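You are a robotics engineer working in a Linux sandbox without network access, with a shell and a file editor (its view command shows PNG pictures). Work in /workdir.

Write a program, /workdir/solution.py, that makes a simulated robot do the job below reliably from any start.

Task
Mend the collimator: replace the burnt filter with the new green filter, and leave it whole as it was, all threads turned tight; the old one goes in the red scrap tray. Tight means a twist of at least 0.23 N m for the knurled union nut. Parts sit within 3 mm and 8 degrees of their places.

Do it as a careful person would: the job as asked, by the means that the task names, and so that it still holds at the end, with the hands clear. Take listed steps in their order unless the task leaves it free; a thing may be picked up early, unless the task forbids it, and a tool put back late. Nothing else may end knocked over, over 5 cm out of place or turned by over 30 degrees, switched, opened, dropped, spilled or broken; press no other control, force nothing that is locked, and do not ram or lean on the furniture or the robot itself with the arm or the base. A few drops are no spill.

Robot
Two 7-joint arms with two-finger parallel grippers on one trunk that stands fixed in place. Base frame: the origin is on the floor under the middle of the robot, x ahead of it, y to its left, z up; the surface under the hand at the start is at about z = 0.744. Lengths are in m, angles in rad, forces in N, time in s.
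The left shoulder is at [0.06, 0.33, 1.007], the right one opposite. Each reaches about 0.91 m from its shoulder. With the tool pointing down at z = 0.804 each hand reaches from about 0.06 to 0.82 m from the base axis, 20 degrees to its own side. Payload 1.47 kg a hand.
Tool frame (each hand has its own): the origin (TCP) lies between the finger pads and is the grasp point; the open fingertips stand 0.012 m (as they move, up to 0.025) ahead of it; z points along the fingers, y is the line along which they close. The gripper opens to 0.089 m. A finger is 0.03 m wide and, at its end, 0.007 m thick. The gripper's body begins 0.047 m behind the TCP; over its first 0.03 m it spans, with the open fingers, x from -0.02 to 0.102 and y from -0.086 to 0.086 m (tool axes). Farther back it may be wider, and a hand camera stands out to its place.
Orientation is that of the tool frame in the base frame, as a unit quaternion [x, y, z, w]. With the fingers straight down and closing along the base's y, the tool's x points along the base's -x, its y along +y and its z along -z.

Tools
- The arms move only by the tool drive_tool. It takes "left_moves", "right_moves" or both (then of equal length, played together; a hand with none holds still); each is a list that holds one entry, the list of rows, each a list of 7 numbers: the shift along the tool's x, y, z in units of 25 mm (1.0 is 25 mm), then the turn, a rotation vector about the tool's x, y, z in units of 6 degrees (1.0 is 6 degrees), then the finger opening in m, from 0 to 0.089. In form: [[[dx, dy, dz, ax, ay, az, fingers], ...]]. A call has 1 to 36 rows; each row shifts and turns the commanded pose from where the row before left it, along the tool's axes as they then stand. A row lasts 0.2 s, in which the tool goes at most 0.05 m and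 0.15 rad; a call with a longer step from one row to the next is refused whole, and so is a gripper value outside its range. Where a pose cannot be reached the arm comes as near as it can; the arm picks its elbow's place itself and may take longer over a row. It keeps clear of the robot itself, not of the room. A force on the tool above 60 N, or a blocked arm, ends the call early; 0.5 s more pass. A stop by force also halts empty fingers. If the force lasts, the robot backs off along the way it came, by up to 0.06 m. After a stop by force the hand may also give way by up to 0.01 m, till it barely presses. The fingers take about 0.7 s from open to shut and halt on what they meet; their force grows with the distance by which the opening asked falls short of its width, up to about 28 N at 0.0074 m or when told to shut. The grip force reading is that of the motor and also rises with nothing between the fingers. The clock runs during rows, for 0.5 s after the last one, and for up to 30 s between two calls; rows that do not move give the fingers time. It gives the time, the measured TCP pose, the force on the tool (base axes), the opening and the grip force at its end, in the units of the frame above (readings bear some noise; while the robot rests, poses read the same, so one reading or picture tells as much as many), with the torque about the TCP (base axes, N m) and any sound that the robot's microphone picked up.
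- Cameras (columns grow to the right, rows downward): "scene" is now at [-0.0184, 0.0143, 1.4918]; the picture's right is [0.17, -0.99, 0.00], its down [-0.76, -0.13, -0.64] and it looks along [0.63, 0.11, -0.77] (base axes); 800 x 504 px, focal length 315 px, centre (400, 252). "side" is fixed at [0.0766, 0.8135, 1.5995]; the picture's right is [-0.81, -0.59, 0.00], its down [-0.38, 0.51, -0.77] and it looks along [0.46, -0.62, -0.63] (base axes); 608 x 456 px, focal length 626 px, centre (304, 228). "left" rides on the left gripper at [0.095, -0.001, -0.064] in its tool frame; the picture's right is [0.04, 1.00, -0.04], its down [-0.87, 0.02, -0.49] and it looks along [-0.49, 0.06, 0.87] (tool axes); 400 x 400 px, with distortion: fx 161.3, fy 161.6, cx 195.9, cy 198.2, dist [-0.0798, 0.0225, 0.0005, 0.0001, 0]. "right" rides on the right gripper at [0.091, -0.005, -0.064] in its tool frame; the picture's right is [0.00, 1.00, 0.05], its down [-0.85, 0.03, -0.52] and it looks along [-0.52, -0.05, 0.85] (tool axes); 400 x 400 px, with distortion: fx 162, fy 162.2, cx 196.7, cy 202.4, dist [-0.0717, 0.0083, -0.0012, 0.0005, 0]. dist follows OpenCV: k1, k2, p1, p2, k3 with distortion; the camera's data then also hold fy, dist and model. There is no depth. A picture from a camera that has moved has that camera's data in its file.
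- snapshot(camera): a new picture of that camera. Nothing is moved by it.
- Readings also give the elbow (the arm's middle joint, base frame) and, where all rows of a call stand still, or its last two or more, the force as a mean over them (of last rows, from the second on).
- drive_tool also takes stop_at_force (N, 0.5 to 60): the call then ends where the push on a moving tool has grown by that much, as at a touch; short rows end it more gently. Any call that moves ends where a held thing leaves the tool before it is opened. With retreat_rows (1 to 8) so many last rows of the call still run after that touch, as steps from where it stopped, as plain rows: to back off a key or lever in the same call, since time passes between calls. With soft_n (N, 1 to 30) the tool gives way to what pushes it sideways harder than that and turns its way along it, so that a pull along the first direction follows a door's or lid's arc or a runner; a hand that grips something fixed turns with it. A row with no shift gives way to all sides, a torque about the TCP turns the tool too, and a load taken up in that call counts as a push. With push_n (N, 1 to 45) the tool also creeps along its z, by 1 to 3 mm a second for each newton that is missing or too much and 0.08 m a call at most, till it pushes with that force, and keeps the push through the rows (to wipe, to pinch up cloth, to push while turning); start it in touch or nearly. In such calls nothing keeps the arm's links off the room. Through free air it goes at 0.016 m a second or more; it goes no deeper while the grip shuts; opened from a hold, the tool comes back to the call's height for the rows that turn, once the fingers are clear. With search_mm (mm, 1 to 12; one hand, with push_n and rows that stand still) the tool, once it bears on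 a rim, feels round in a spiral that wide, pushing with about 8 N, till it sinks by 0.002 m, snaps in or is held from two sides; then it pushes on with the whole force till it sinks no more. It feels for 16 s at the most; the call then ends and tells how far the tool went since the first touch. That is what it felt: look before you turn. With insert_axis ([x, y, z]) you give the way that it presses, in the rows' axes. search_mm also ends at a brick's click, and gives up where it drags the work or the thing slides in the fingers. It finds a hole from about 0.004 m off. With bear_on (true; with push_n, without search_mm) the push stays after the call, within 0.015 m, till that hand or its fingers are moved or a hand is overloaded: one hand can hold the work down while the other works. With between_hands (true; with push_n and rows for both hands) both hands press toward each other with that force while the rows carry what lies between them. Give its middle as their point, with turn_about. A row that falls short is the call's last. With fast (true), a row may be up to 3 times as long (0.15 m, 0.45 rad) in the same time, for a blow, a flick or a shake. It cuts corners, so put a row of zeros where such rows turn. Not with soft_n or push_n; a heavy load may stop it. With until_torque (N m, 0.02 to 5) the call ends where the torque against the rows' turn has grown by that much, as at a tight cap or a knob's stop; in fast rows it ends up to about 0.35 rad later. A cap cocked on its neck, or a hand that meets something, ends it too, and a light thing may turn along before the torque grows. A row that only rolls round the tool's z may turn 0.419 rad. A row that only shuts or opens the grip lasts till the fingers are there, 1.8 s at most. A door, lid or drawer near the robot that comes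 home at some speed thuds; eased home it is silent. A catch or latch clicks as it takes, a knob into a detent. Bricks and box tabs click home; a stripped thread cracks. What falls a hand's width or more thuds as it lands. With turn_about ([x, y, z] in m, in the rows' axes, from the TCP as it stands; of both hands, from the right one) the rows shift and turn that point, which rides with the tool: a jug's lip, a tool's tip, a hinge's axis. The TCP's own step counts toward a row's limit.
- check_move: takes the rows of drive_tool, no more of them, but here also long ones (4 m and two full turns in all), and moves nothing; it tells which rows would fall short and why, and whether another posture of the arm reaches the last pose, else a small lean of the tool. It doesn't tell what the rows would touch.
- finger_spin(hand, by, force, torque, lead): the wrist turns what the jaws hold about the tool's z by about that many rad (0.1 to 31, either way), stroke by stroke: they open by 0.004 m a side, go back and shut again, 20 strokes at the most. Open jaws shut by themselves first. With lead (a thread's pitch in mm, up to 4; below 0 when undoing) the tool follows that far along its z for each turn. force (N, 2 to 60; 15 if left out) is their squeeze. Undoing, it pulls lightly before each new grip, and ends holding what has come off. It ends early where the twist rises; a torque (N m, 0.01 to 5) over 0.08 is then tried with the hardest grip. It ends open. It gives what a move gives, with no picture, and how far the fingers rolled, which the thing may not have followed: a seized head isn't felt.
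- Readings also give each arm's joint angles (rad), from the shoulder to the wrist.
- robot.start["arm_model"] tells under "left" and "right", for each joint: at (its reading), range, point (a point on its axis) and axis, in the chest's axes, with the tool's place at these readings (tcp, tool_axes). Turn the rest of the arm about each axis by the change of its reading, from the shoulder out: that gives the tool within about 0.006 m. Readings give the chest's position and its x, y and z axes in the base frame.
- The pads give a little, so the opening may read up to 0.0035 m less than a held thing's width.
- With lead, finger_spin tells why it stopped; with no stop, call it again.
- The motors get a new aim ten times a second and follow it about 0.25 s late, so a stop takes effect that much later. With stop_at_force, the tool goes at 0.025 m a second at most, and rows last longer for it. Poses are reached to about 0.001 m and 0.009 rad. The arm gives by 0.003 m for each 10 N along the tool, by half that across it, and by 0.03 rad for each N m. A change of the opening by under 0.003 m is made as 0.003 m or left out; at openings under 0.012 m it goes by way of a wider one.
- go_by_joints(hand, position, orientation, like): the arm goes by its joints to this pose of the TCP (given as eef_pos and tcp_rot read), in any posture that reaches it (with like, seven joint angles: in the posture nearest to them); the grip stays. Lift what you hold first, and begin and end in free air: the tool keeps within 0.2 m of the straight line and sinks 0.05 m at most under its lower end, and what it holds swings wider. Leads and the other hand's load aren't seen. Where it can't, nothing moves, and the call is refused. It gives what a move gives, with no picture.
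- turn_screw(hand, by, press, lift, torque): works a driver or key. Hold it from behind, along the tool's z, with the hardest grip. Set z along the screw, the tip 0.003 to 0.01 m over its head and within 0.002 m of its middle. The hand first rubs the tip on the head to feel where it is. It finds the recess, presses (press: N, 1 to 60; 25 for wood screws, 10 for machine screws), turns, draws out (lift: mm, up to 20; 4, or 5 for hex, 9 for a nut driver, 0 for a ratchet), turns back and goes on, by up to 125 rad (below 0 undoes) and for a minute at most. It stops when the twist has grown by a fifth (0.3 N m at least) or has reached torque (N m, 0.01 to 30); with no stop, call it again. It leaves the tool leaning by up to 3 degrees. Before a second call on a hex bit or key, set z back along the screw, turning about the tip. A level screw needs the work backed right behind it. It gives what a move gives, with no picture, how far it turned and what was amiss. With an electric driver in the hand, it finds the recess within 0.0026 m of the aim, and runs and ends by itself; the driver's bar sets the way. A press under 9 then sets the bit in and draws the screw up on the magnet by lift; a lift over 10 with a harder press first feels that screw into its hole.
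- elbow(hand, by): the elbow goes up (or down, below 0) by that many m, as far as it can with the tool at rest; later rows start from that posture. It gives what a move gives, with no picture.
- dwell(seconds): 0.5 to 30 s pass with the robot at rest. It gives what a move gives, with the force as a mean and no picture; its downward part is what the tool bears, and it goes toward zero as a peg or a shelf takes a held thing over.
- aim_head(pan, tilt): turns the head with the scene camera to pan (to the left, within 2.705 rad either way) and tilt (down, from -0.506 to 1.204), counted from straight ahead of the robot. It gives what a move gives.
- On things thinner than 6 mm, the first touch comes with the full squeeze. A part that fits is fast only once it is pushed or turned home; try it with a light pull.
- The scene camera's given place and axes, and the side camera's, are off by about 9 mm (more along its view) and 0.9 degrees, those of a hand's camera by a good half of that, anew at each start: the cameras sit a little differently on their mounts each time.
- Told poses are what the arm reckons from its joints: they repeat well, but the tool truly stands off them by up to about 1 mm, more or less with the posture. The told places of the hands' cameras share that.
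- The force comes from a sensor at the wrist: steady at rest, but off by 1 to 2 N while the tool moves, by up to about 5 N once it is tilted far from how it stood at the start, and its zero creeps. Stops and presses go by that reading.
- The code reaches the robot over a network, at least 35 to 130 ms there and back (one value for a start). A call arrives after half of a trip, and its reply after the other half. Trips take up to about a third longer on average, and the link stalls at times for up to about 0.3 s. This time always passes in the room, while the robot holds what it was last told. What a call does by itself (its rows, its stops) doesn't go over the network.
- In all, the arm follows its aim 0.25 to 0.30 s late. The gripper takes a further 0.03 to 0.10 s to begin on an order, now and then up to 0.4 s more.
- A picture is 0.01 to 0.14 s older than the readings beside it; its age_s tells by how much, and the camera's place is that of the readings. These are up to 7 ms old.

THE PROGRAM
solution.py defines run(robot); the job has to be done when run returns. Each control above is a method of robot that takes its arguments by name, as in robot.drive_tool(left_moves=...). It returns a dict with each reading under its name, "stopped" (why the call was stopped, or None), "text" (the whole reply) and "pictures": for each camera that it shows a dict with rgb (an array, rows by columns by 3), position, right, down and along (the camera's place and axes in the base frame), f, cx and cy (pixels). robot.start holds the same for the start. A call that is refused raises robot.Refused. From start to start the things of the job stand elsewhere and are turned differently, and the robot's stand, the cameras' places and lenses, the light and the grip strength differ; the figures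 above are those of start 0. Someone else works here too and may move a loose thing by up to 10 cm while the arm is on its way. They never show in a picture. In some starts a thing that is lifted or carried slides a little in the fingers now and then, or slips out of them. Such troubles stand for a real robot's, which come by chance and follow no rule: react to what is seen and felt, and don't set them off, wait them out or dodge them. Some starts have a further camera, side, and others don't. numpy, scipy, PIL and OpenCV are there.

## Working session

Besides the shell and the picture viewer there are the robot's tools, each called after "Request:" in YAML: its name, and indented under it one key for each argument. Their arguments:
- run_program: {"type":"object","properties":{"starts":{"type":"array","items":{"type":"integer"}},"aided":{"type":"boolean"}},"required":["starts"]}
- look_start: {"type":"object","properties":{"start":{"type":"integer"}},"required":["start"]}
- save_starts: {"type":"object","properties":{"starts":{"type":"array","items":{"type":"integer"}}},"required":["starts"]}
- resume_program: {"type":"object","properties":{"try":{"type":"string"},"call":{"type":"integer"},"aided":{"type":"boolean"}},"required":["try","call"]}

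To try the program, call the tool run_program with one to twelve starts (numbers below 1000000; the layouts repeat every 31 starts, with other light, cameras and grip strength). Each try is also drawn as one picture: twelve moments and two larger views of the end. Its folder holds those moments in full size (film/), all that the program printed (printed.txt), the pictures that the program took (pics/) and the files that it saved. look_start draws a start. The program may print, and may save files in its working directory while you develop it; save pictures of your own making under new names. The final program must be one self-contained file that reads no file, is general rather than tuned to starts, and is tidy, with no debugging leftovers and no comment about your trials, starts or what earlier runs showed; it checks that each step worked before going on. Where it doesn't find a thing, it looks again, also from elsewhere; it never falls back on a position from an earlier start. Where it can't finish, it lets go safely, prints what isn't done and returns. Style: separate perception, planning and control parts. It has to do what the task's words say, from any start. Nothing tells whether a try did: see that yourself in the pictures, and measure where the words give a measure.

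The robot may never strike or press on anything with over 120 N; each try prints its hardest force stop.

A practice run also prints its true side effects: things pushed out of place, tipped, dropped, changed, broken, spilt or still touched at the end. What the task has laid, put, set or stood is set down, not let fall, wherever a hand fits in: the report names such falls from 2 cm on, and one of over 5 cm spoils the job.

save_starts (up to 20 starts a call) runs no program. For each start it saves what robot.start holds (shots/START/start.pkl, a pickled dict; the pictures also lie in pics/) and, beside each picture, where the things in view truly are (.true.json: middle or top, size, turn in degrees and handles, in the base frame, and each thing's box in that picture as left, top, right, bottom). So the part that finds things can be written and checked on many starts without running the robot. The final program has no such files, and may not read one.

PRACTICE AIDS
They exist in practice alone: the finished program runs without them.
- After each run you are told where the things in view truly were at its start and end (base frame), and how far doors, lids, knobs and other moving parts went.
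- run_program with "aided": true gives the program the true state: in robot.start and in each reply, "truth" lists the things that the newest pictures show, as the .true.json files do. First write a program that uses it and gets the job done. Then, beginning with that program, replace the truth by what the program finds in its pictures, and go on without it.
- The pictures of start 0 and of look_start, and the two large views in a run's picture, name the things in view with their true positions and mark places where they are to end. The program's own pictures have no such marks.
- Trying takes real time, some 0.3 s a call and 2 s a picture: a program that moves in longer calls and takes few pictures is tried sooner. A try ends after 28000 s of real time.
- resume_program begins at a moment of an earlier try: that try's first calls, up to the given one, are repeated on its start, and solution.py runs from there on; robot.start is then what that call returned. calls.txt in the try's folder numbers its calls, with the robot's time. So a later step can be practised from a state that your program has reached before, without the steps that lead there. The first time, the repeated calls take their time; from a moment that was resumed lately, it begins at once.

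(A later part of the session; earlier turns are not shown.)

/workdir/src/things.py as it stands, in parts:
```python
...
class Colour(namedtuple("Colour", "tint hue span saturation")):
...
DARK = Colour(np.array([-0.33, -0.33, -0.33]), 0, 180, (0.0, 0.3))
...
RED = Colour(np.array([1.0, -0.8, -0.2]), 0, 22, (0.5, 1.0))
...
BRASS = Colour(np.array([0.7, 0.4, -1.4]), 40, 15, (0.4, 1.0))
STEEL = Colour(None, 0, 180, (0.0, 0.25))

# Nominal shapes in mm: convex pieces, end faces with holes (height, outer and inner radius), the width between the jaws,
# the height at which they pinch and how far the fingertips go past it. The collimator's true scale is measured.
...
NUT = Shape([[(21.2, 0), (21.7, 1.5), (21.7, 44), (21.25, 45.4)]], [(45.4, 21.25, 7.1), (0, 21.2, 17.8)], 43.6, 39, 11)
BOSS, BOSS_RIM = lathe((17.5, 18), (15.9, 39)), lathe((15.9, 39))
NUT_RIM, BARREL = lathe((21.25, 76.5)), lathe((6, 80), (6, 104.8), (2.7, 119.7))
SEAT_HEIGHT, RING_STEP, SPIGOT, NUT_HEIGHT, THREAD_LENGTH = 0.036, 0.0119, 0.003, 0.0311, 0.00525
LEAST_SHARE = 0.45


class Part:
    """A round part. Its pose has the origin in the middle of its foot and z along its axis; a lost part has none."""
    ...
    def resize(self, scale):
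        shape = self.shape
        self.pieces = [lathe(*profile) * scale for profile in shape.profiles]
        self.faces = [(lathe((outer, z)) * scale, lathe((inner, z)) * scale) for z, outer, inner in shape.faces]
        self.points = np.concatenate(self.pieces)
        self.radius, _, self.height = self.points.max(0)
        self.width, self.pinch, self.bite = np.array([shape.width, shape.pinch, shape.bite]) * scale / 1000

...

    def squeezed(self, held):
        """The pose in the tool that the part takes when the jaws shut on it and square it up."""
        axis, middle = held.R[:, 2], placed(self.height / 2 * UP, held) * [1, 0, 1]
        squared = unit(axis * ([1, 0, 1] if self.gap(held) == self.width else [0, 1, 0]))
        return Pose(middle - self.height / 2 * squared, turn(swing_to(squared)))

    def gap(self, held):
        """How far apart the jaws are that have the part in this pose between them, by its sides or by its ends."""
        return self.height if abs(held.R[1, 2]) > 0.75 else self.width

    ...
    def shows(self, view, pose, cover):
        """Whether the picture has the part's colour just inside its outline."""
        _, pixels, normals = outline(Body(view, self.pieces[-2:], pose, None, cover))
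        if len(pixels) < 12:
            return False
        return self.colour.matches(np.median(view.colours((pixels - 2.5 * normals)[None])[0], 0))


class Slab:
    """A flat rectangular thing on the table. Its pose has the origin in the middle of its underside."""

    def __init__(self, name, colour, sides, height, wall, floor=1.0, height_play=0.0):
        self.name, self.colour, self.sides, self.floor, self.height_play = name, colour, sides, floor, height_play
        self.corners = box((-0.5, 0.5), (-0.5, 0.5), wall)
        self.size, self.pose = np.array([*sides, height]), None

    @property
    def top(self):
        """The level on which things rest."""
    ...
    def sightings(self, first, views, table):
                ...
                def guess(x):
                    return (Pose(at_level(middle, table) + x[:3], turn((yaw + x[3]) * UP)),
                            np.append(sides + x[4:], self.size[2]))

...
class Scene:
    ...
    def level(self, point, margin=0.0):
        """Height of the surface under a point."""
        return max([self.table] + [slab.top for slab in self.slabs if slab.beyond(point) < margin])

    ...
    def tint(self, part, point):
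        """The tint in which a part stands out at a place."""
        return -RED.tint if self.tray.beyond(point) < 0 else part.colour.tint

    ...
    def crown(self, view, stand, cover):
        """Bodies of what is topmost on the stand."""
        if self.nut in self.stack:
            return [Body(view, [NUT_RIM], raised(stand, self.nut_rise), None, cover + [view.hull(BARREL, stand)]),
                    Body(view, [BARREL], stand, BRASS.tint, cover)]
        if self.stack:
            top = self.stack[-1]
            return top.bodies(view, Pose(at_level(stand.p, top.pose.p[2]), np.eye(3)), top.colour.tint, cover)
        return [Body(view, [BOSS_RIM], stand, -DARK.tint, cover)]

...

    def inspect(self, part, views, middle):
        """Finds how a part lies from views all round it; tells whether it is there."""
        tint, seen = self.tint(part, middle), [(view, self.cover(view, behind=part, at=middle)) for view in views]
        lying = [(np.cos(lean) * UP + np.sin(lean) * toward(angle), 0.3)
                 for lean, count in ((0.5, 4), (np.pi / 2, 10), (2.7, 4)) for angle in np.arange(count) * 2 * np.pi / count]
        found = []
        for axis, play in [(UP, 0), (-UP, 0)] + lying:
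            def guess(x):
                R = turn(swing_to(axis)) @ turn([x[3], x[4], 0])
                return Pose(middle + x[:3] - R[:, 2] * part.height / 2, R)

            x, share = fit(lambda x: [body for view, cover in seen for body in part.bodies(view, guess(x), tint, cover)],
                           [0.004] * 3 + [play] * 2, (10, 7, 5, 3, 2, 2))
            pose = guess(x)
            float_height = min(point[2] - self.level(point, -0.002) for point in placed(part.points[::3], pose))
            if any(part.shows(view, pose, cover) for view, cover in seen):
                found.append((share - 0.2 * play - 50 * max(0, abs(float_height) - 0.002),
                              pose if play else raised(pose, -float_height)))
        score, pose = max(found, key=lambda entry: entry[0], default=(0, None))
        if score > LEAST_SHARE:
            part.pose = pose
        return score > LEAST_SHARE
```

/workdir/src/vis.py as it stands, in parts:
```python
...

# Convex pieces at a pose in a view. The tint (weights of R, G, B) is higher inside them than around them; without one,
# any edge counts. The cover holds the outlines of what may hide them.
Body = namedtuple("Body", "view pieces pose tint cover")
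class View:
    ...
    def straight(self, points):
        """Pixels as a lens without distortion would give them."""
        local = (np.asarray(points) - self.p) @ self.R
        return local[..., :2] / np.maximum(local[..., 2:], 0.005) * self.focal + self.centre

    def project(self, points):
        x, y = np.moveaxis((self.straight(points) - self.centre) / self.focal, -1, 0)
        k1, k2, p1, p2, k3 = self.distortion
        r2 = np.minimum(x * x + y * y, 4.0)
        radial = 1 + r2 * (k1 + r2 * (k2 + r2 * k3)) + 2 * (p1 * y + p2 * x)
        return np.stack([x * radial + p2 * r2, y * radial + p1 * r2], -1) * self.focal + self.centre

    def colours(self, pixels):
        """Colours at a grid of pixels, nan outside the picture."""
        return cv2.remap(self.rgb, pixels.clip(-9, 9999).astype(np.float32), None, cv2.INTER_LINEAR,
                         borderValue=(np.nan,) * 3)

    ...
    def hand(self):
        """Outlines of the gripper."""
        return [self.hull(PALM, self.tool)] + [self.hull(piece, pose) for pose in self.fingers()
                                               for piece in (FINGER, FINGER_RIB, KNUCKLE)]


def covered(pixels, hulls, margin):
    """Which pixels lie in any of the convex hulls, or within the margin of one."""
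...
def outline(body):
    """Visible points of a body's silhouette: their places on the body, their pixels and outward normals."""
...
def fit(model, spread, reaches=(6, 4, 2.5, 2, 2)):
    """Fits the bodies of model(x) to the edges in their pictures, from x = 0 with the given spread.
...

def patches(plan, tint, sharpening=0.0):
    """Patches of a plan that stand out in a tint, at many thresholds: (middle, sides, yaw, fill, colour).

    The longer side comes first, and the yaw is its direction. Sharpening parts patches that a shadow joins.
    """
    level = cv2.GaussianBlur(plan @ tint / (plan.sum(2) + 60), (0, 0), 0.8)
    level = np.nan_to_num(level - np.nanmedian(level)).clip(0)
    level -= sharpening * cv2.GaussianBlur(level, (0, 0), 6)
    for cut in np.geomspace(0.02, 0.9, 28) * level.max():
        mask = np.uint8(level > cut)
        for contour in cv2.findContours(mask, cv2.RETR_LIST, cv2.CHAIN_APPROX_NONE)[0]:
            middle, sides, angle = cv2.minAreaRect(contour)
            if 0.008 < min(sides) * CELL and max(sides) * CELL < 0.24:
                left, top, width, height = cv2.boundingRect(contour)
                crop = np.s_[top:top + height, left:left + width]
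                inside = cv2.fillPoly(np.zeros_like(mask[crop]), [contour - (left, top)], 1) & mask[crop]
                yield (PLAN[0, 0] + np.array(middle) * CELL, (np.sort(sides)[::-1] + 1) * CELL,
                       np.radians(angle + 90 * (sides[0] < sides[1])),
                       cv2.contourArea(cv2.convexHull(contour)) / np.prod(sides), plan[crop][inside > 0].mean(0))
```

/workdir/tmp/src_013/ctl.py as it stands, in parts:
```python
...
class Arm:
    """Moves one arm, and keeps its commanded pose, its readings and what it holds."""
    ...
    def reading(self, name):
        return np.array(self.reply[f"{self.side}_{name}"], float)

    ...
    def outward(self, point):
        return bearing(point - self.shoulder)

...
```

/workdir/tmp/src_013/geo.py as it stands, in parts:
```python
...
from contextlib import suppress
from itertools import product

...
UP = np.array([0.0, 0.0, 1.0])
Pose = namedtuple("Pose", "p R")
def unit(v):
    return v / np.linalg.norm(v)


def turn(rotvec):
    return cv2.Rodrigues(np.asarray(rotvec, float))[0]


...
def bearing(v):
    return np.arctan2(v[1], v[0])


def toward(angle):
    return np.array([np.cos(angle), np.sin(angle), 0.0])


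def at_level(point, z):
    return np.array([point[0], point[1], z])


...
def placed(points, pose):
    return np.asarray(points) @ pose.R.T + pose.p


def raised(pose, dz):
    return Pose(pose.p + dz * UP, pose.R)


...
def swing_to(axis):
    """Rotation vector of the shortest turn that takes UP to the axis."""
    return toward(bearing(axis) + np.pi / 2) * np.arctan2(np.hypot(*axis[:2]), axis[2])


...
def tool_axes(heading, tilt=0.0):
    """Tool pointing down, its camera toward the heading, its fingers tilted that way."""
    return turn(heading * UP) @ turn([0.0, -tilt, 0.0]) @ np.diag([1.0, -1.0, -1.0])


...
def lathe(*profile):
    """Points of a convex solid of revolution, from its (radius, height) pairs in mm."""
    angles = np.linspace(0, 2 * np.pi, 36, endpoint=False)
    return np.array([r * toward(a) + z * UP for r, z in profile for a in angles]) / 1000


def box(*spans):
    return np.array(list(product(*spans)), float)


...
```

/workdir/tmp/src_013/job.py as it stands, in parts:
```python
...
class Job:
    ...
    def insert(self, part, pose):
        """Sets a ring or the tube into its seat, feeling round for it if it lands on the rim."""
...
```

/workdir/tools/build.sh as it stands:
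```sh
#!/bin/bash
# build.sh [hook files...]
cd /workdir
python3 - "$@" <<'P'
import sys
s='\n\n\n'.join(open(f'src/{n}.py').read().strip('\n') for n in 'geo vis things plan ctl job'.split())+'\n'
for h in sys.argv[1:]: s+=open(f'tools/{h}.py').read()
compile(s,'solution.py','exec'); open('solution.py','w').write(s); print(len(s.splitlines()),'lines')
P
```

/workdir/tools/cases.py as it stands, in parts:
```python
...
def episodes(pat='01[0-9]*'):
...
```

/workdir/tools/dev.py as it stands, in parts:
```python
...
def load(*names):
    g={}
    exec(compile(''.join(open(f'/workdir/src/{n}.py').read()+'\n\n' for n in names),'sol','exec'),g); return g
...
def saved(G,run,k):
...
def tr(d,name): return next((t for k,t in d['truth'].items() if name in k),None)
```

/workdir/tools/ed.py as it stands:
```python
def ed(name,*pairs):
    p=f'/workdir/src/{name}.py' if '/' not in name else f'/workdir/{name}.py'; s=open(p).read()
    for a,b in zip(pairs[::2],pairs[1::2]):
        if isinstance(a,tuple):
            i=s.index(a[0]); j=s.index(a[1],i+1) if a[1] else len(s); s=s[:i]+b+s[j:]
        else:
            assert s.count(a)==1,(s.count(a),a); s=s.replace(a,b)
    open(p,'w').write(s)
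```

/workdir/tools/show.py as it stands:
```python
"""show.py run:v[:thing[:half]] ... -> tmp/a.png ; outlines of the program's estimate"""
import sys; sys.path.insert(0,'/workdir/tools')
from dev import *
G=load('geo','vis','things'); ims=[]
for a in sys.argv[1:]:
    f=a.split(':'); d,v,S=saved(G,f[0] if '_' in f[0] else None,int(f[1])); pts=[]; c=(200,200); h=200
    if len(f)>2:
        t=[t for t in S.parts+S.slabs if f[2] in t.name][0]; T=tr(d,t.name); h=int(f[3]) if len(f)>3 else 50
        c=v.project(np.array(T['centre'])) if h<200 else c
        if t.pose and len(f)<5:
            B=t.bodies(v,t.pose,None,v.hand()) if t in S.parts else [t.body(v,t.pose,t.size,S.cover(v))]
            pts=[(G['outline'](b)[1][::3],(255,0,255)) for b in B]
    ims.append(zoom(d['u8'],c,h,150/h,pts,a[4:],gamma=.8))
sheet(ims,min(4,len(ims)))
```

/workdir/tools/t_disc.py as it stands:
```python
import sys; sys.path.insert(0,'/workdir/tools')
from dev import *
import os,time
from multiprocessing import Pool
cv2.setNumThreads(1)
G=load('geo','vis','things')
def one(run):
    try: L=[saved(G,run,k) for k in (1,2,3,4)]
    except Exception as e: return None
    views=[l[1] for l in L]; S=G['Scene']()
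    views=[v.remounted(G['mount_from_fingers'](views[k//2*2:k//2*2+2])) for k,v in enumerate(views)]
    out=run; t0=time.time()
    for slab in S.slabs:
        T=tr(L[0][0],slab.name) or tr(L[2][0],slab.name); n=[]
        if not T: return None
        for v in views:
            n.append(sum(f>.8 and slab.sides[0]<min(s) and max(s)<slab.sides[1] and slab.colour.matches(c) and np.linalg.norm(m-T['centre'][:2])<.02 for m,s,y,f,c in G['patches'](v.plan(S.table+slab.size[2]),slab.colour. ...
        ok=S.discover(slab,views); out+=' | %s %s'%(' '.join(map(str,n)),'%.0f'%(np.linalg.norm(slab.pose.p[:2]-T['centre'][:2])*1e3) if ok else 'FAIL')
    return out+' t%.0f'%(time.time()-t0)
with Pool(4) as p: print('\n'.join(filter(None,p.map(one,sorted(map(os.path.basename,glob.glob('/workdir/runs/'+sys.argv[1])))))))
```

```bash
cd /workdir && PYTHONPATH=tools python3 - <<'E'
from ed import ed
ed('vis','''def patches(plan''','''@lru_cache(16)
def edge_maps(view, tint):
    """For each of the directions, how clearly each pixel is at an edge with that outward normal, from 0 to 1."""
    down, right = np.gradient(cv2.GaussianBlur(view.rgb, (0, 0), 1.2), axis=(0, 1))
    maps = []
    for x, y, _ in map(toward, DIRECTIONS):
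        across, along = x * right + y * down, y * right - x * down
        fall = np.linalg.norm(across, axis=2) - np.linalg.norm(along, axis=2) if tint is None \\
            else -across @ tint - np.abs(along @ tint)
        maps.append(cv2.blur(cv2.dilate(np.float32(fall / 3 - 0.2).clip(0, 1), None), (3, 3)))
    return np.pad(maps, ((0, 0), (0, 1), (0, 1)))


def scan(bodies, shifts):
    """The share of the bodies' outlines that lies near edges, for each of many shifts."""
    hits = []
    for body in bodies:
        points, _, normals = (column[::3] for column in outline(body))
        maps = edge_maps(body.view, body.tint)
        pixels = body.view.project(placed(points, body.pose) + shifts[:, None]).round().astype(int)
        columns, rows = np.moveaxis(pixels.clip(-1, body.view.rgb.shape[1::-1]), -1, 0)
        hits.append(maps[np.round(bearing(normals.T) / DIRECTIONS[1]).astype(int), rows, columns])
    return np.hstack(hits).sum(1) / max(8, sum(hit.shape[1] for hit in hits))


def patches(plan''','''
# Convex pieces at''','''DIRECTIONS = np.linspace(0, 2 * np.pi, 16, endpoint=False)

# Convex pieces at''')
ed('geo','from itertools','from functools import lru_cache\nfrom itertools')
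import re
p='/workdir/src/things.py'; s=open(p).read(); s=re.sub(r'Colour\(np\.array\(\[(.*?)\]\)',r'Colour((\1)',s); s=s.replace('-RED.tint','UNLIKE_RED').replace('-DARK.tint','BRIGHT'); open(p,'w').write(s)
ed('things','''STEEL = Colour(None, 0, 180, (0.0, 0.25))
''','''STEEL = Colour(None, 0, 180, (0.0, 0.25))
BRIGHT, UNLIKE_RED = (0.33, 0.33, 0.33), (-1.0, 0.8, 0.2)
''',('    def inspect(self',None),'''    def float_height(self, part, pose):
        return min(point[2] - self.level(point, -0.002) for point in placed(part.points[::3], pose))

    def inspect(self, part, views, spot):
        """Finds where near a spot and how a part lies, from views all round it; tells whether it is there."""
        tint, seen = self.tint(part, spot), [(view, self.cover(view, behind=part, at=spot)) for view in views]
        shifts = box(*[np.linspace(-0.033, 0.033, 23)] * 2, (0.001, 0.005, 0.009, 0.017))

        def bodies(pose):
            return [body for view, cover in seen for body in part.bodies(view, pose, tint, cover)]

        def scanned(axis):
            middle = at_level(spot, self.table - placed(part.points, part.centred(0, axis))[:, 2].min())
            shares = scan(bodies(part.centred(middle, axis)), shifts)
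            return shares.max(), middle + shifts[shares.argmax()], axis

        def fitted(middle, axis):
            def guess(x):
                return part.centred(middle + x[:3], (turn(swing_to(axis)) @ turn([*x[3:], 0]))[:, 2])

            play = 0.3 * (abs(axis[2]) < 1)
            x, share = fit(lambda x: bodies(guess(x)), [0.004] * 3 + [play] * 2, (6, 5, 4, 3, 2, 2))
            pose, gap = guess(x), self.float_height(part, guess(x))
            if not any(part.shows(view, pose, cover) for view, cover in seen):
                return 0, None
            score = share + part.marked(seen, pose) - 0.2 * play - 50 * max(0, abs(gap) - 0.002)
            return score, pose if play else raised(pose, -gap)

        guesses = sorted(map(scanned, AXES), key=lambda guess: -guess[0] - 0.1 * (abs(guess[2][2]) == 1))[:7]
        score, pose = max((fitted(middle, way * axis) for _, middle, axis in guesses for way in (1, -1)),
                          key=lambda entry: entry[0])
        self.last_score = score
        if score > LEAST_SHARE:
            part.pose = pose
        return score > LEAST_SHARE
''','''LEAST_SHARE = 0.45
''','''LEAST_SHARE = 0.45
AXES = [UP, -UP] + [np.cos(lean) * UP + np.sin(lean) * toward(2 * np.pi * k / count)
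                    for lean, count in ((0.45, 6), (1.2, 10), (1.65, 18), (2.1, 12), (2.7, 6)) for k in range(count)]
''',('    def squeezed(self','    def gap('),'''    def centred(self, middle, axis):
        return Pose(middle - self.height / 2 * axis, turn(swing_to(axis)))

    def squeezed(self, held):
        """The pose in the tool that the part takes when the jaws shut on it and square it up."""
        axis = held.R[:, 2] * ([1, 0, 1] if self.gap(held) == self.width else [0, 1, 0])
        return self.centred(placed(self.height / 2 * UP, held) * [1, 0, 1], unit(axis))

''','''

class Slab:''','''
    def marked(self, seen, pose):
        """How much darker the wall is along its row of holes than as far from its other end, in views with their covers."""
        contrasts = []
        for (view, cover), row in product(seen, self.hole_rows):
            holes, plain = placed(row, pose), placed(row * [1, 1, -1] + self.height * UP, pose)
            facing = (holes - holes.mean(0)) @ unit(view.p - holes.mean(0)) > 0.55 * self.radius
            light = np.log(view.colours(view.project([holes, plain])).sum(2) + 30)
            contrasts += list((light[1] - light[0])[facing & ~covered(view.straight(holes), cover, 0)])
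        return np.clip(np.nansum(contrasts) / max(24, len(contrasts)), -0.12, 0.12)


class Slab:''','''        self.points = np.concatenate(self.pieces)
''','''        self.hole_rows = [lathe(circle) * scale for circle in shape.hole_rows]
        self.points = np.concatenate(self.pieces)
''',('# Nominal shapes','BOSS, BOSS_RIM'),'''# Nominal shapes in mm: convex pieces, the width between the jaws, the height at which they pinch, how far the fingertips
# go past it, end faces (height, outer and inner radius) and rows of holes. The collimator's true scale is measured.
Shape = namedtuple("Shape", "profiles width pinch bite faces hole_rows", defaults=((), ()))
RING = Shape([[(9, 0), (9, 3.3)], [(12.65, 3.3), (12.65, 14.9)]], 26, 10, 5)
TUBE = Shape([[(9, 0), (9, 3)], [(12.75, 3), (12.75, 10.5)], [(6, 10.5), (6, 45), (2.7, 59.9)]], 12.5, 32, 12)
NUT = Shape([[(21.2, 0), (21.7, 1.5), (21.7, 44), (21.25, 45.4)]], 43.6, 39, 11,
            [(45.4, 21.25, 7.1), (0, 21.2, 17.8)], [(21.7, 14.7)])
''')
E
cat > tools/t_insp.py <<'E'
import sys; sys.path.insert(0,'/workdir/tools')
from dev import *; from cases import episodes
import time
from multiprocessing import Pool
cv2.setNumThreads(1)
G=load('geo','vis','things'); G['LEAST_SHARE']=0.01
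def one(e):
    run,n,vs,ok=e; L=[saved(G,run,k) for k in vs]; S=L[-1][2]; part=[p for p in S.parts if p.name==n][0]; part.pose=None
    T=next((t for l in L for t in [tr(l[0],n)] if t),None); rng=np.random.default_rng(vs[0])
    if not any(l[0]['truth'] for l in L): return
    look=min(L,key=lambda l:abs(l[0]['R'][2,0]))[0]; spot=look['tcp']+(0.12*G['unit'](G['at_level'](look['R'][:,0],0)) if look['R'][2,0]>.5 else 0)
    near=T and np.linalg.norm((spot-T['centre'])[:2])<.045
    if near: spot=np.array(T['centre'])+rng.uniform(-1,1,3)*.022
    spot[2]=S.table+.004+part.radius; t0=time.time(); S.inspect(part,[l[1] for l in L],spot)
    s='%s %d %s %.2f'%(run.replace('_start',':'),vs[0],n.split()[0],S.last_score)
    if T and part.pose and (near or np.linalg.norm(part.middle-T['centre'])<.01): s+=' err %.1f lean %.0f/%d t%.0f'%(np.linalg.norm(part.middle-T['centre'])*1e3,np.degrees(G['lean_of'](part.pose)),T['tilt'],time.time()-t0)
    return s
E=[e for e in episodes(sys.argv[2]) if sys.argv[1] in e[1]][::int(sys.argv[3]) if len(sys.argv)>3 else 1]
with Pool(2) as p: R=list(filter(None,p.map(one,E)))
print('\n'.join(r for r in R if 'err' in r)); print('false:',sorted((r for r in R if 'err' not in r),key=lambda r:-float(r.split()[-1]))[:10])
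E
export OMP_NUM_THREADS=1 OPENBLAS_NUM_THREADS=1; time python3 tools/t_insp.py nut '01[23]*' | paste - -
```

```text
012:12 45 union 0.88 err 0.8 lean 90/90 t3	012:12 50 union 0.74 err 1.5 lean 87/89 t4
012:12 56 union 0.77 err 0.4 lean 0/0 t4	012:2 65 union 0.72 err 0.5 lean 88/90 t3
012:3 60 union 0.41 err 0.8 lean 180/180 t3	012:4 17 union 0.11 err 2.2 lean 3/0 t3
012:4 53 union 0.16 err 38.6 lean 154/0 t3	012:4 60 union 0.13 err 17.6 lean 0/0 t3
012:4 93 union 0.33 err 19.7 lean 35/0 t3	012:4 103 union 0.37 err 17.7 lean 0/0 t3
012:9 93 union 0.76 err 1.7 lean 0/0 t3	013:15 23 union 0.72 err 0.8 lean 89/90 t3
013:15 26 union 0.76 err 0.8 lean 89/90 t3	013:15 29 union 0.77 err 0.6 lean 88/90 t3
013:15 32 union 0.88 err 0.8 lean 89/90 t3	013:15 37 union 0.84 err 1.2 lean 90/90 t3
013:15 40 union 0.76 err 1.0 lean 89/90 t3	013:15 43 union 0.81 err 1.7 lean 89/90 t3
013:15 48 union 0.87 err 1.6 lean 90/90 t3	013:15 51 union 0.78 err 1.0 lean 90/90 t3
013:15 54 union 0.82 err 1.4 lean 90/90 t3	013:15 57 union 0.77 err 1.3 lean 90/90 t3
013:15 62 union 0.79 err 0.6 lean 90/90 t3	013:15 65 union 0.79 err 0.8 lean 89/90 t3
013:15 68 union 0.83 err 0.4 lean 89/90 t3	013:18 23 union 0.70 err 0.9 lean 75/76 t3
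013:18 26 union 0.77 err 0.8 lean 77/76 t3	013:18 29 union 0.81 err 1.1 lean 75/76 t3
013:18 42 union 0.72 err 0.9 lean 76/76 t4	013:18 45 union 0.74 err 1.0 lean 78/76 t3
013:18 59 union 0.82 err 1.0 lean 75/76 t4	013:19 23 union 0.76 err 0.7 lean 180/180 t4
013:19 26 union 0.74 err 0.9 lean 180/180 t3	013:20 23 union 0.82 err 0.4 lean 90/90 t4
false: ['012:4 33 union 0.44', '012:9 117 union 0.44', '012:2 62 union 0.43', '012:4 97 union 0.38', '013:15 71 union 0.38', '013:18 48 union 0.38', '012:4 77 union 0.37', '013:14 51 union 0.37', '012:2 100 union 0.36', '012:9 96 union 0.36']	
real	2m46.565s
user	5m16.653s
sys	0m0.851s
```

```bash
cd /workdir && export OMP_NUM_THREADS=1 OPENBLAS_NUM_THREADS=1; python3 tools/t_insp.py filter '01[123]*' | paste - -;  python3 tools/t_insp.py disc '01[123]*' | paste - -; python3 tools/t_insp.py tube '01[123]*' 5 | paste - -; python3 tools/show.py 012_start3:60:nut:50:n 012_start3:61:nut:50:n 012_start3:62:nut:50:n 012_start3:63:nut:50
```

```text
012:3 34 green 0.99 err 0.5 lean 0/0 t1	012:5 37 green 0.91 err 1.6 lean 0/0 t1
013:13 12 green 0.94 err 1.8 lean 0/0 t1	013:14 12 green 0.97 err 0.9 lean 0/0 t1
013:15 12 green 0.89 err 1.6 lean 27/28 t1	013:17 12 green 0.95 err 0.4 lean 0/0 t1
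013:18 12 green 0.96 err 1.0 lean 0/0 t1	013:19 12 green 0.97 err 0.5 lean 0/0 t1
013:19 50 burnt 0.93 err 0.9 lean 0/0 t1	013:20 12 green 0.97 err 0.6 lean 0/0 t1
013:20 59 burnt 0.90 err 0.4 lean 91/90 t1	false: []
012:5 47 pinhole 0.87 err 1.6 lean 0/0 t1	013:19 63 pinhole 0.87 err 0.8 lean 0/0 t1
013:20 73 pinhole 0.84 err 1.2 lean 89/90 t1	false: []
012:0 45 collimator 0.86 err 1.8 lean 0/0 t2	012:0 70 collimator 0.88 err 1.8 lean 0/0 t2
013:20 33 collimator 0.86 err 1.0 lean 124/123 t2	013:20 116 collimator 0.90 err 0.6 lean 101/101 t2
013:20 151 collimator 0.91 err 0.6 lean 101/101 t2	013:20 189 collimator 0.89 err 1.5 lean 101/101 t2
013:20 224 collimator 0.88 err 1.3 lean 104/104 t2	013:20 262 collimator 0.90 err 0.9 lean 108/107 t2
false: []	
```

View /workdir/tmp/a.png

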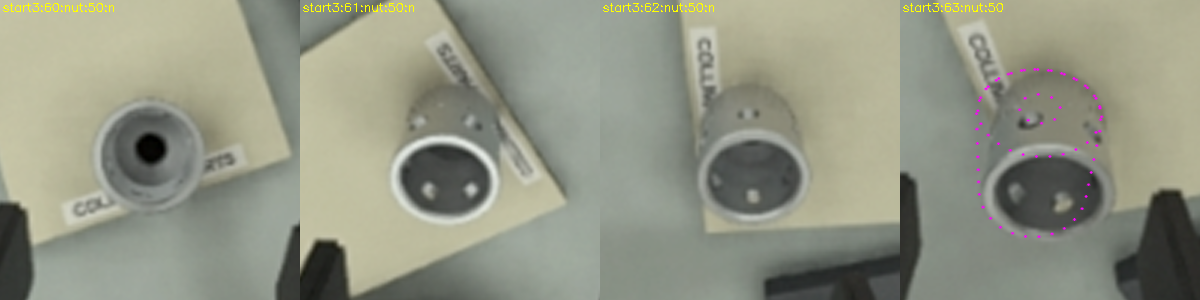

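```bash
cd /workdir && cat > tmp/t5.py <<'E'
import sys; sys.path.insert(0,'/workdir/tools')
from dev import *
G=load('geo','vis','things'); UP=G['UP']
for run,vs,ax in (('012_start3',(60,61,62),-1),('013_start19',(26,27,28),-1),('013_start19',(23,24,25),-1),('012_start12',(56,57,58),1)):
    L=[saved(G,run,k) for k in vs]; S=L[-1][2]; T=tr(L[0][0],'nut'); n=S.nut; n.pose=None; c=np.array(T['centre'])
    def model(x):
        n.shape=G['NUT']._replace(faces=[(45.4,21.25+x[3],7.1+x[4]),(0,21.2+x[3],17.8+x[4])]); n.resize(S.scale)
        return [b for _,v,_ in L for b in n.bodies(v,n.centred(c+x[:3],ax*UP),None,v.hand())]
    for sp in (0,1): x,sh=G['fit'](model,[.002]*3+[sp,sp],(3,2,2,2)); print(run,x[:3]*1e3,x[3:],round(sh,2))
E
python3 tmp/t5.py; cat tools/mock.py
```

```text
012_start3 [-0.08  0.26 -1.27] [0. 0.] 0.6
012_start3 [-0.08  0.26 -1.27] [0. 0.] 0.6
013_start19 [ 0.48  0.73 -0.12] [0. 0.] 0.83
013_start19 [ 0.48  0.73 -0.12] [0. 0.] 0.83
013_start19 [0.32 0.46 0.04] [0. 0.] 0.88
013_start19 [0.32 0.46 0.04] [0. 0.] 0.88
012_start12 [-0.31  0.25 -0.24] [0. 0.] 0.77
012_start12 [-0.31  0.25 -0.24] [0. 0.] 0.77
"""toy robot for code/planner checks: mock.py layout[:event] ..."""
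import sys,os,time; sys.path.insert(0,'/workdir/tools')
from dev import *
from lay import layout
G=load('geo','vis','things','plan'); globals().update({k:v for k,v in G.items() if k[0]!='_'})
class Robot:
    class Refused(Exception): pass
    def __init__(s,n,event=''):
        s.start=pickle.load(open(f'/workdir/shots/{n}/start.pkl','rb')); T=layout(n); s.rng=np.random.default_rng(n+len(event)); s.event=event.split(',')
        s.W=W=Scene(); st=T['collimator service stand']; W.table=st['foot_top_z'][0]; W.scale=st['size'][0]/.12
        for sl,k in zip(W.slabs,('collimator service stand','service board','red scrap tray')):
            sl.pose=Pose(at_level(T[k]['centre'],W.table),turn(np.radians(T[k]['yaw'])*UP)); sl.size=np.array(T[k]['size'])
        W.plate.size=np.array([.12,.11,.018])*W.scale
        for p in W.parts: p.resize(W.scale)
        W.restack(); g=T['green filter']; c=np.array(g['centre']); d=(c-W.board.pose.p)@W.board.pose.R/W.board.size; k=np.argmax(abs(d[:2])); out=W.board.pose.R[:,k]*np.sign(d[k])
        a=np.radians(g['tilt']); R=turn(swing_to(np.cos(a)*UP+np.sin(a)*out)); W.new.pose=Pose(c-R[:,2]*W.new.height/2,R)
        if a<.05: s.settle(W.new)
        s.P={h:Pose(np.array(s.start[h+'_eef_pos']),Rotation.from_quat(s.start[h+'_tcp_rot']).as_matrix()) for h in('left','right')}
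        s.cam={}
        for h in s.P:
            pc=s.start['pictures'][h]; s.cam[h]=relative(s.P[h],Pose(np.array(pc['position']),np.column_stack([pc[k] for k in('right','down','along')])))
        s.sh={'left':np.array([.06,.33,1.007]),'right':np.array([.06,-.33,1.007])}
        s.rho={h:s.start[h+'_joint angles'][6]*np.sign(s.sh[h][1]) for h in s.P}
        s.w={h:.089 for h in s.P}; s.held={h:None for h in s.P}; s.thread=0.; s.clock=0; s.mount=s.rng.normal(size=6)*([.003]*3+[.004]*3); s.mingap=1; s.carry=0
    def settle(s,p):
        W=s.W; l=lean_of(p.pose); m=p.middle
        if l<.1 and apart(p.pose.p,W.plate.pose.p)<.003:
            if p not in W.stack: W.stack.append(p)
            p.pose=Pose(W.seat(p)+UP*(p is W.nut)*s.thread*.0015/6.283,np.eye(3)); return
        lim=.4 if p is W.tube else .75 if p is W.nut else 1.05
        ax=UP if l<lim else -UP if l>np.pi-lim and p is not W.tube else unit(toward(bearing(p.pose.R[:,2]))-UP*.178*(p is W.tube))
        R=turn(swing_to(ax)); q=m-ax*p.height/2; q[2]=W.level(m)-(p.points@R[2]).min(); p.pose=Pose(q,R)
    def drive_tool(s,left_moves=None,right_moves=None,fast=False,**o):
        h='left' if left_moves else 'right'; rows=np.array((left_moves or right_moves)[0]); W=s.W; stopped=None; tz=0
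        for r in rows:
            d,a=np.linalg.norm(r[:3])*.025,np.radians(np.linalg.norm(r[3:6])*6); k=3 if fast else 1
            if d>.05*k or a>.15*k or not 0<=r[6]<=.089 or len(rows)>36: raise s.Refused(f'row {r}')
        for r in rows:
            P=chained(s.P[h],Pose(r[:3]*.025,turn(np.radians(r[3:6]*6)))); s.clock+=.2; H=s.held[h]
            wr=(P.p-.247*P.R[:,2]-s.sh[h])@P.R
            if np.hypot(wr[2],np.hypot(*wr[:2])-.076)>.64: print('  MOCK out of reach',P.p)
            if H and r[6]>0: s.settle(H[0]); H=s.held[h]=None
            if H:
                p,rel=H; new=chained(P,rel)
                if p is W.nut and p in W.stack:
                    s.thread+=wrap(split_axes(P.R)[1]-split_axes(s.P[h].R)[1])
                    if s.thread>22.01: W.stack.remove(p); s.thread=22
                    elif 'stop_at_force' in o: stopped='force'; break
                    elif s.thread<0 and 'until_torque' in o: stopped='torque'
                elif new.p[2]<p.pose.p[2]-1e-5:
                    on=apart(new.p,W.plate.pose.p)<.004
                    lv=W.seat(p)[2]+.00525*(p is W.nut) if on else W.level(p.middle)
                    if placed(p.points,new)[:,2].min()<lv-.0005:
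                        stopped='force'
                        if on and p is W.nut: W.stack.append(p)
                        break
                elif p in W.stack and new.p[2]>W.seat(p)[2]+.003: W.stack.remove(p)
                moved=apart(new.p,p.pose.p); p.pose=new
                if moved>.005 and s.event[0]=='drop' and s.event[1] in p.name and apart(new.p,W.plate.pose.p)>.09:
                    s.event=['']; p.pose=Pose(new.p+[-.04,0,0],turn(swing_to(unit(s.rng.normal(size=3)*[1,1,.7])))); s.settle(p); s.held[h]=None; stopped='left the tool'; print('  MOCK drop',p.name,p.middle,p.pose.R[:,2])
            elif r[6]==0 and s.w[h]>0.001:
                for p in W.parts:
                    L=(placed(np.outer(np.linspace(.003,p.height,30),UP),p.pose)-P.p)@P.R
                    if ((abs(L[:,0])<.015)&(abs(L[:,1])<.006)&(L[:,2]<tip_ahead(p.gap(relative(P,p.pose))))&(L[:,2]>-.012)).any():
                        s.held[h]=(p,p.squeezed(relative(P,p.pose)))
            s.w[h]=s.held[h][0].gap(s.held[h][1]) if s.held[h] else r[6]; s.P[h]=P
            s.rho[h]+=wrap(split_axes(P.R)[1]-bearing(P.p-s.sh[h])-s.rho[h])
            if abs(s.rho[h])>3.1: print('  MOCK roll limit',h,s.rho[h],s.clock)
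            if s.event[0]=='move':
                t=[t for t in W.parts+W.slabs if s.event[1] in t.name][0]
                if s.clock>float(s.event[2]) and t not in W.stack and .03<apart(t.pose.p,P.p)<.1:
                    t.pose=slid(t.pose,-.09,.01,.2); W.restack(); s.event=['']; print('  MOCK move',t.name)
                    if t in W.parts: s.settle(t)
            if stopped: break
        s.clock+=.5; P=s.P[h]
        if s.held[h] and s.held[h][0] is W.nut and W.nut in W.stack: tz=max(0,.2-s.thread) if s.thread<0 else 0
        return {h+'_eef_pos':P.p,h+'_tcp_rot':Rotation.from_matrix(P.R).as_quat(),h+'_wrist_force':np.zeros(3),h+'_wrist_torque':tz*UP,h+'_grip_width':s.w[h],h+'_joint angles':[s.rho[h]*np.sign(s.sh[h][1])*.92]*7,'stopped':stopped,'text':'','clock':s.clock}
    def snapshot(s,camera):
        W=s.W; C=chained(s.P[camera],s.cam[camera]); pic=dict(s.start['pictures'][camera],position=C.p,right=C.R[:,0],down=C.R[:,1],along=C.R[:,2],dist=np.zeros(5))
        v=View(dict(pic),s.P[camera],s.w[camera],s.mount); im=np.full((1600,1600,3),(125,128,125),np.uint8)
        def draw(pts,pose,col): cv2.fillConvexPoly(im,np.round((v.hull(pts,pose)*4+1.5).clip(-3e4,3e4)).astype(np.int32),col)
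        for sl,col in zip(W.slabs[::-1],((150,40,35),(195,182,155),(60,60,62))): draw(box((-.5,.5),(-.5,.5),(1,) if sl is W.board else (0,1))*sl.size,sl.pose,col)
        draw(BOSS*W.scale,W.plate.pose,(150,150,150)); col=dict(zip(W.parts,((40,105,45),(60,38,25),(50,65,135),(120,90,35),(95,95,95))))
        F=[(pc,f) for f in v.fingers() for pc in (FINGER,FINGER_RIB,KNUCKLE)]
        for p in sorted([p for p in W.parts if p not in W.stack and p.pose.p[2]<W.table+.03],key=lambda p:-np.linalg.norm(p.middle-v.p))+W.stack+[p for p in W.parts if p not in W.stack and p.pose.p[2]>=W.table+.03]:
            for pc in p.pieces: draw(pc,p.pose,col[p])
            if p is W.nut and (v.p-placed(p.height*UP,p.pose))@p.pose.R[:,2]>0:
                draw(lathe((21.9,45.4))*W.scale,p.pose,(170,170,170)); draw(lathe((7,45.4))*W.scale,p.pose,(50,50,50))
                if p in W.stack: draw(lathe((6,76.5),(6,106.8),(2.7,119.7))*W.scale,W.plate.pose,col[W.tube])
            elif p is W.nut and (v.p-p.pose.p)@p.pose.R[:,2]<0: draw(p.faces[1][0],p.pose,(170,170,170)); draw(p.faces[1][1],p.pose,(60,60,60))
        for pc,f in F: draw(pc,f,(22,22,22))
        draw(PALM,v.tool,(120,118,118))
        pic['rgb']=(cv2.GaussianBlur(cv2.resize(im,(400,400),interpolation=cv2.INTER_AREA),(0,0),.7)+s.rng.normal(size=(400,400,3))*2).clip(0,255).astype(np.uint8)
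        return {'pictures':{camera:pic},'truth':[dict(name=p.name,centre=p.middle,tilt=round(np.degrees(lean_of(p.pose)))) for p in W.parts]+[dict(name=t.name,centre=t.pose.p,foot_top_z=[W.table],yaw=0) for t in W.slabs]}
for a in sys.argv[1:]:
    n,_,ev=a.partition(':'); os.system('rm -rf /workdir/tmp/mock; mkdir -p /workdir/tmp/mock'); os.chdir('/workdir/tmp/mock'); t0=time.time()
    g={}; exec(compile(open('/workdir/solution.py').read(),'/workdir/solution.py','exec'),g); r=Robot(int(n),ev); g['run'](r); W=r.W
    log=open('log.txt').read().split('\n'); arms=''.join(l.split()[2]+l.split('tilt ')[1][:4].replace('-0.0','0').replace('0.00','0').replace('0.','.')+' ' for l in log if 'jaws<release' in l and 'take_hold' not in l)
    ok=W.stack==[W.new,W.disc,W.tube,W.nut] and r.thread<-.1 and W.tray.beyond(W.old.middle)<0
    print(a,'OK' if ok else 'FAIL','clock %.0f cpu %.0f'%(r.clock,time.time()-t0),arms,flush=True)
```

```bash
cd /workdir && PYTHONPATH=tools python3 - <<'E'
from ed import ed
ed('things','score = share + part.marked(seen, pose) - 0.2 * play - 50','score = share + (play and part.marked(seen, pose) - 0.06) - 50')
ed('tools/hook',"""'w %.1f' % (self.reading('grip_width') * 1e3),""","""'w %.1f' % (self.reading('grip_width') * 1e3), 'q', self.reading('joint angles'),""")
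E
cat > tools/e7.py <<'E'


def run(robot):
    np.set_printoptions(precision=2, suppress=True, linewidth=220)
    import pickle
    R, L = Arm(robot, 'right'), Arm(robot, 'left'); rec = []
    def show(a, t):
        print(t.ljust(14), 't%.0f' % a.reply['clock'], a.reading('joint angles'), 'el', a.reading('elbow'))
    d0 = Arm.drive
    def drive(self, poses, **o):
        q0 = self.reading('joint angles'); r = d0(self, poses, **o); rec.append((self.side, q0, [tuple(p) for p in poses], self.reading('joint angles'), tuple(self.pose))); return r
    Arm.drive = drive
    def go(a, p, roll, tilt, t=''):
        p = np.array(p)
        try: a.go(Pose(p, tool_axes(a.outward(p) + roll, tilt)))
        except Mishap as e: print('MISHAP', a.reply['text'][-250:].split('head pan')[-1])
        show(a, t or '%.1f %.2f' % (roll, tilt))
    def home(a):
        P = Pose(np.array([0.36, 1.2 * a.shoulder[1], 1.1]), tool_axes(-a.sense))
        try:
            a.reply = robot.go_by_joints(hand=a.side, position=P.p.tolist(), orientation=Rotation.from_matrix(P.R).as_quat().tolist(), like=list(robot.start[a.side + '_joint angles']))
            a.aim = a.pose; show(a, 'home'); print('   ', (a.pose.p - P.p) * 1e3, a.reply['stopped'], a.reply['text'].split('head pan')[-1][20:200], a.reply['text'][:100].split('\n')[0])
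        except robot.Refused as e: print('refused', e)
    home(R); home(L)
    B = [0.58, 0.22, 0.83]
    for roll in (0, 0.5, -0.5, -1.2, 1.2):
        go(L, B, roll, -0.45); go(L, B, roll, 0.75); go(L, B, roll, 1.05); go(L, [0.55, 0.2, 1.04], 0, 0.3)
        if roll == 0.5: L.reply = robot.elbow(hand='left', by=0.3); L.aim = L.pose; show(L, 'elbow')
        home(L)
    pickle.dump(rec, open('rec.pkl', 'wb'))
E
tools/build.sh e7
```

```text
1681 lines
```

Request:
run_program:
  starts: [7]
  aided: true

```text
start 7: the program ran to its end; ended at 69 s after 31 calls; force stops 0; side effects: none; picture: runs/014_start7/film.png
truly, at the start (base frame, m): collimator service stand middle [0.597, 0.017, 0.769], turned -88.0 degrees; green filter middle [0.623, 0.21, 0.764], turned -78.0 degrees; brass collimator tube middle [0.597, 0.017, 0.84], turned -88.0 degrees; knurled union nut middle [0.597, 0.017, 0.803], turned -88.0 degrees; red scrap tray top [0.646, -0.148, 0.753], turned 97.0 degrees; crystallising dish middle [0.516, -0.103, 0.764], turned -131.0 degrees; reagent jar middle [0.502, -0.296, 0.803], turned -116.0 degrees; red scrap tray middle [0.646, -0.148, 0.763], turned -83.0 degrees; lab bottle middle [0.555, 0.412, 0.82], turned 119.0 degrees; service board middle [0.64, 0.166, 0.753], turned -89.0 degrees
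truly, at the end (base frame, m): collimator service stand middle [0.597, 0.017, 0.769], turned -88.0 degrees; green filter middle [0.623, 0.21, 0.764], turned -78.0 degrees; brass collimator tube middle [0.597, 0.017, 0.84], turned -88.0 degrees; knurled union nut middle [0.597, 0.017, 0.803], turned -88.0 degrees; red scrap tray top [0.646, -0.148, 0.753], turned 97.0 degrees; lab bottle middle [0.551, 0.414, 0.82], turned 119.0 degrees; reagent jar middle [0.502, -0.296, 0.803], turned -116.0 degrees; lint-free cloth middle [0.716, -0.524, 0.86], its own corners [[0.816, -0.58, 0.86], [0.773, -0.429, 0.861], [0.622, -0.469, 0.862], [0.664, -0.62, 0.86]], 100% lying open
.15] el [0.3  0.32 1.18]
0.0 0.75       t10 [ 0.67  0.37 -0.58  2.52 -0.45 -0.5   0.47] el [0.19 0.26 1.26]
0.0 1.05       t11 [ 0.77  0.67 -0.63  2.57 -0.17 -1.07  0.43] el [0.24 0.2  1.21]
0.0 0.30       t14 [ 1.62 -0.43 -1.18  2.05 -0.53  1.    0.38] el [0.11 0.43 1.28]
home           t17 [-0.41 -0.58  0.13  2.18  0.07  1.53 -1.29] el [-0.04  0.28  1.28]
    [ 0.2   0.78 -0.4 ] None ] clock: 16.8
0.5 -0.45      t20 [-0.13  0.72  0.36  1.44 -0.03  1.42  0.49] el [0.29 0.34 1.19]
0.5 0.75       t22 [ 0.35  0.25 -0.12  2.29 -1.76  0.33  2.19] el [0.18 0.29 1.28]
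0.5 1.05       t23 [ 0.43  0.27 -0.06  2.37 -2.18  0.69  2.69] el [0.18 0.28 1.27]
0.0 0.30       t26 [ 0.52 -0.14 -0.24  2.07 -0.04  0.9   0.03] el [0.07 0.34 1.3 ]
elbow          t27 [ 0.52 -0.14 -0.24  2.07 -0.04  0.9   0.03] el [0.07 0.34 1.3 ]
home           t29 [-0.41 -0.57  0.13  2.17  0.07  1.54 -1.3 ] el [-0.04  0.28  1.28]
    [0.3  0.58 0.5 ] None ] clock: 28.9
-0.5 -0.45     t32 [-0.02  0.73  0.43  1.43 -0.43  1.48 -0.2 ] el [0.29 0.31 1.19]
-0.5 0.75      t34 [-1.    0.62  1.1   2.49  0.02 -0.21 -0.88] el [0.2  0.46 1.23]
-0.5 1.05      t35 [-1.14  1.    1.09  2.54 -0.28 -0.49 -0.98] el [0.21 0.55 1.14]
0.0 0.30       t38 [-2.01  0.2   2.33  2.07 -0.19  0.92  0.14] el [0.09 0.37 1.3 ]
home           t42 [-0.41 -0.58  0.13  2.18  0.07  1.53 -1.31] el [-0.04  0.28  1.28]
    [0.6  0.68 0.5 ] None ] clock: 41.6
-1.2 -0.45     t46 [-0.04  0.59  0.49  1.71 -0.68  1.26 -0.66] el [0.26 0.31 1.23]
-1.2 0.75      t48 [-1.04  0.76  1.1   2.14  0.15  0.55 -1.63] el [0.21 0.5  1.2 ]
MISHAP , tilt: [0.07, 0.862]
hardest press of base, trunk or arm so far: 34 N
-1.2 1.05      t51 [-1.2   1.05  1.19  2.12  0.21  0.57 -1.84] el [0.2  0.56 1.13]
0.0 0.30       t54 [-1.97  0.2   2.29  2.06 -0.21  0.93  0.15] el [0.09 0.37 1.3 ]
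home           t57 [-0.41 -0.58  0.13  2.18  0.07  1.54 -1.3 ] el [-0.04  0.28  1.28]
    [-0.3  -0.62  0.5 ] None ]
hardest press of base, trunk or arm so far: 34 N clock: 57.4
1.2 -0.45      t61 [-0.26  0.56  0.37  1.74  0.22  1.1   0.95] el [0.26 0.36 1.23]
1.2 0.75       t63 [ 0.42  0.4   0.03  2.06 -1.05  0.91  2.21] el [0.21 0.26 1.26]
1.2 1.05       t64 [ 0.57  0.5  -0.01  2.03 -1.26  1.13  2.46] el [0.22 0.23 1.24]
0.0 0.30       t66 [ 0.32 -0.13 -0.05  2.07 -0.01  0.9   0.01] el [0.07 0.33 1.3 ]
home           t69 [-0.41 -0.58  0.14  2.18  0.07  1.54 -1.29] el [-0.04  0.28  1.28]
    [ 0.   -0.42 -0.1 ] None ]
hardest press of base, trunk or arm so far: 34 N clock: 68.7
```

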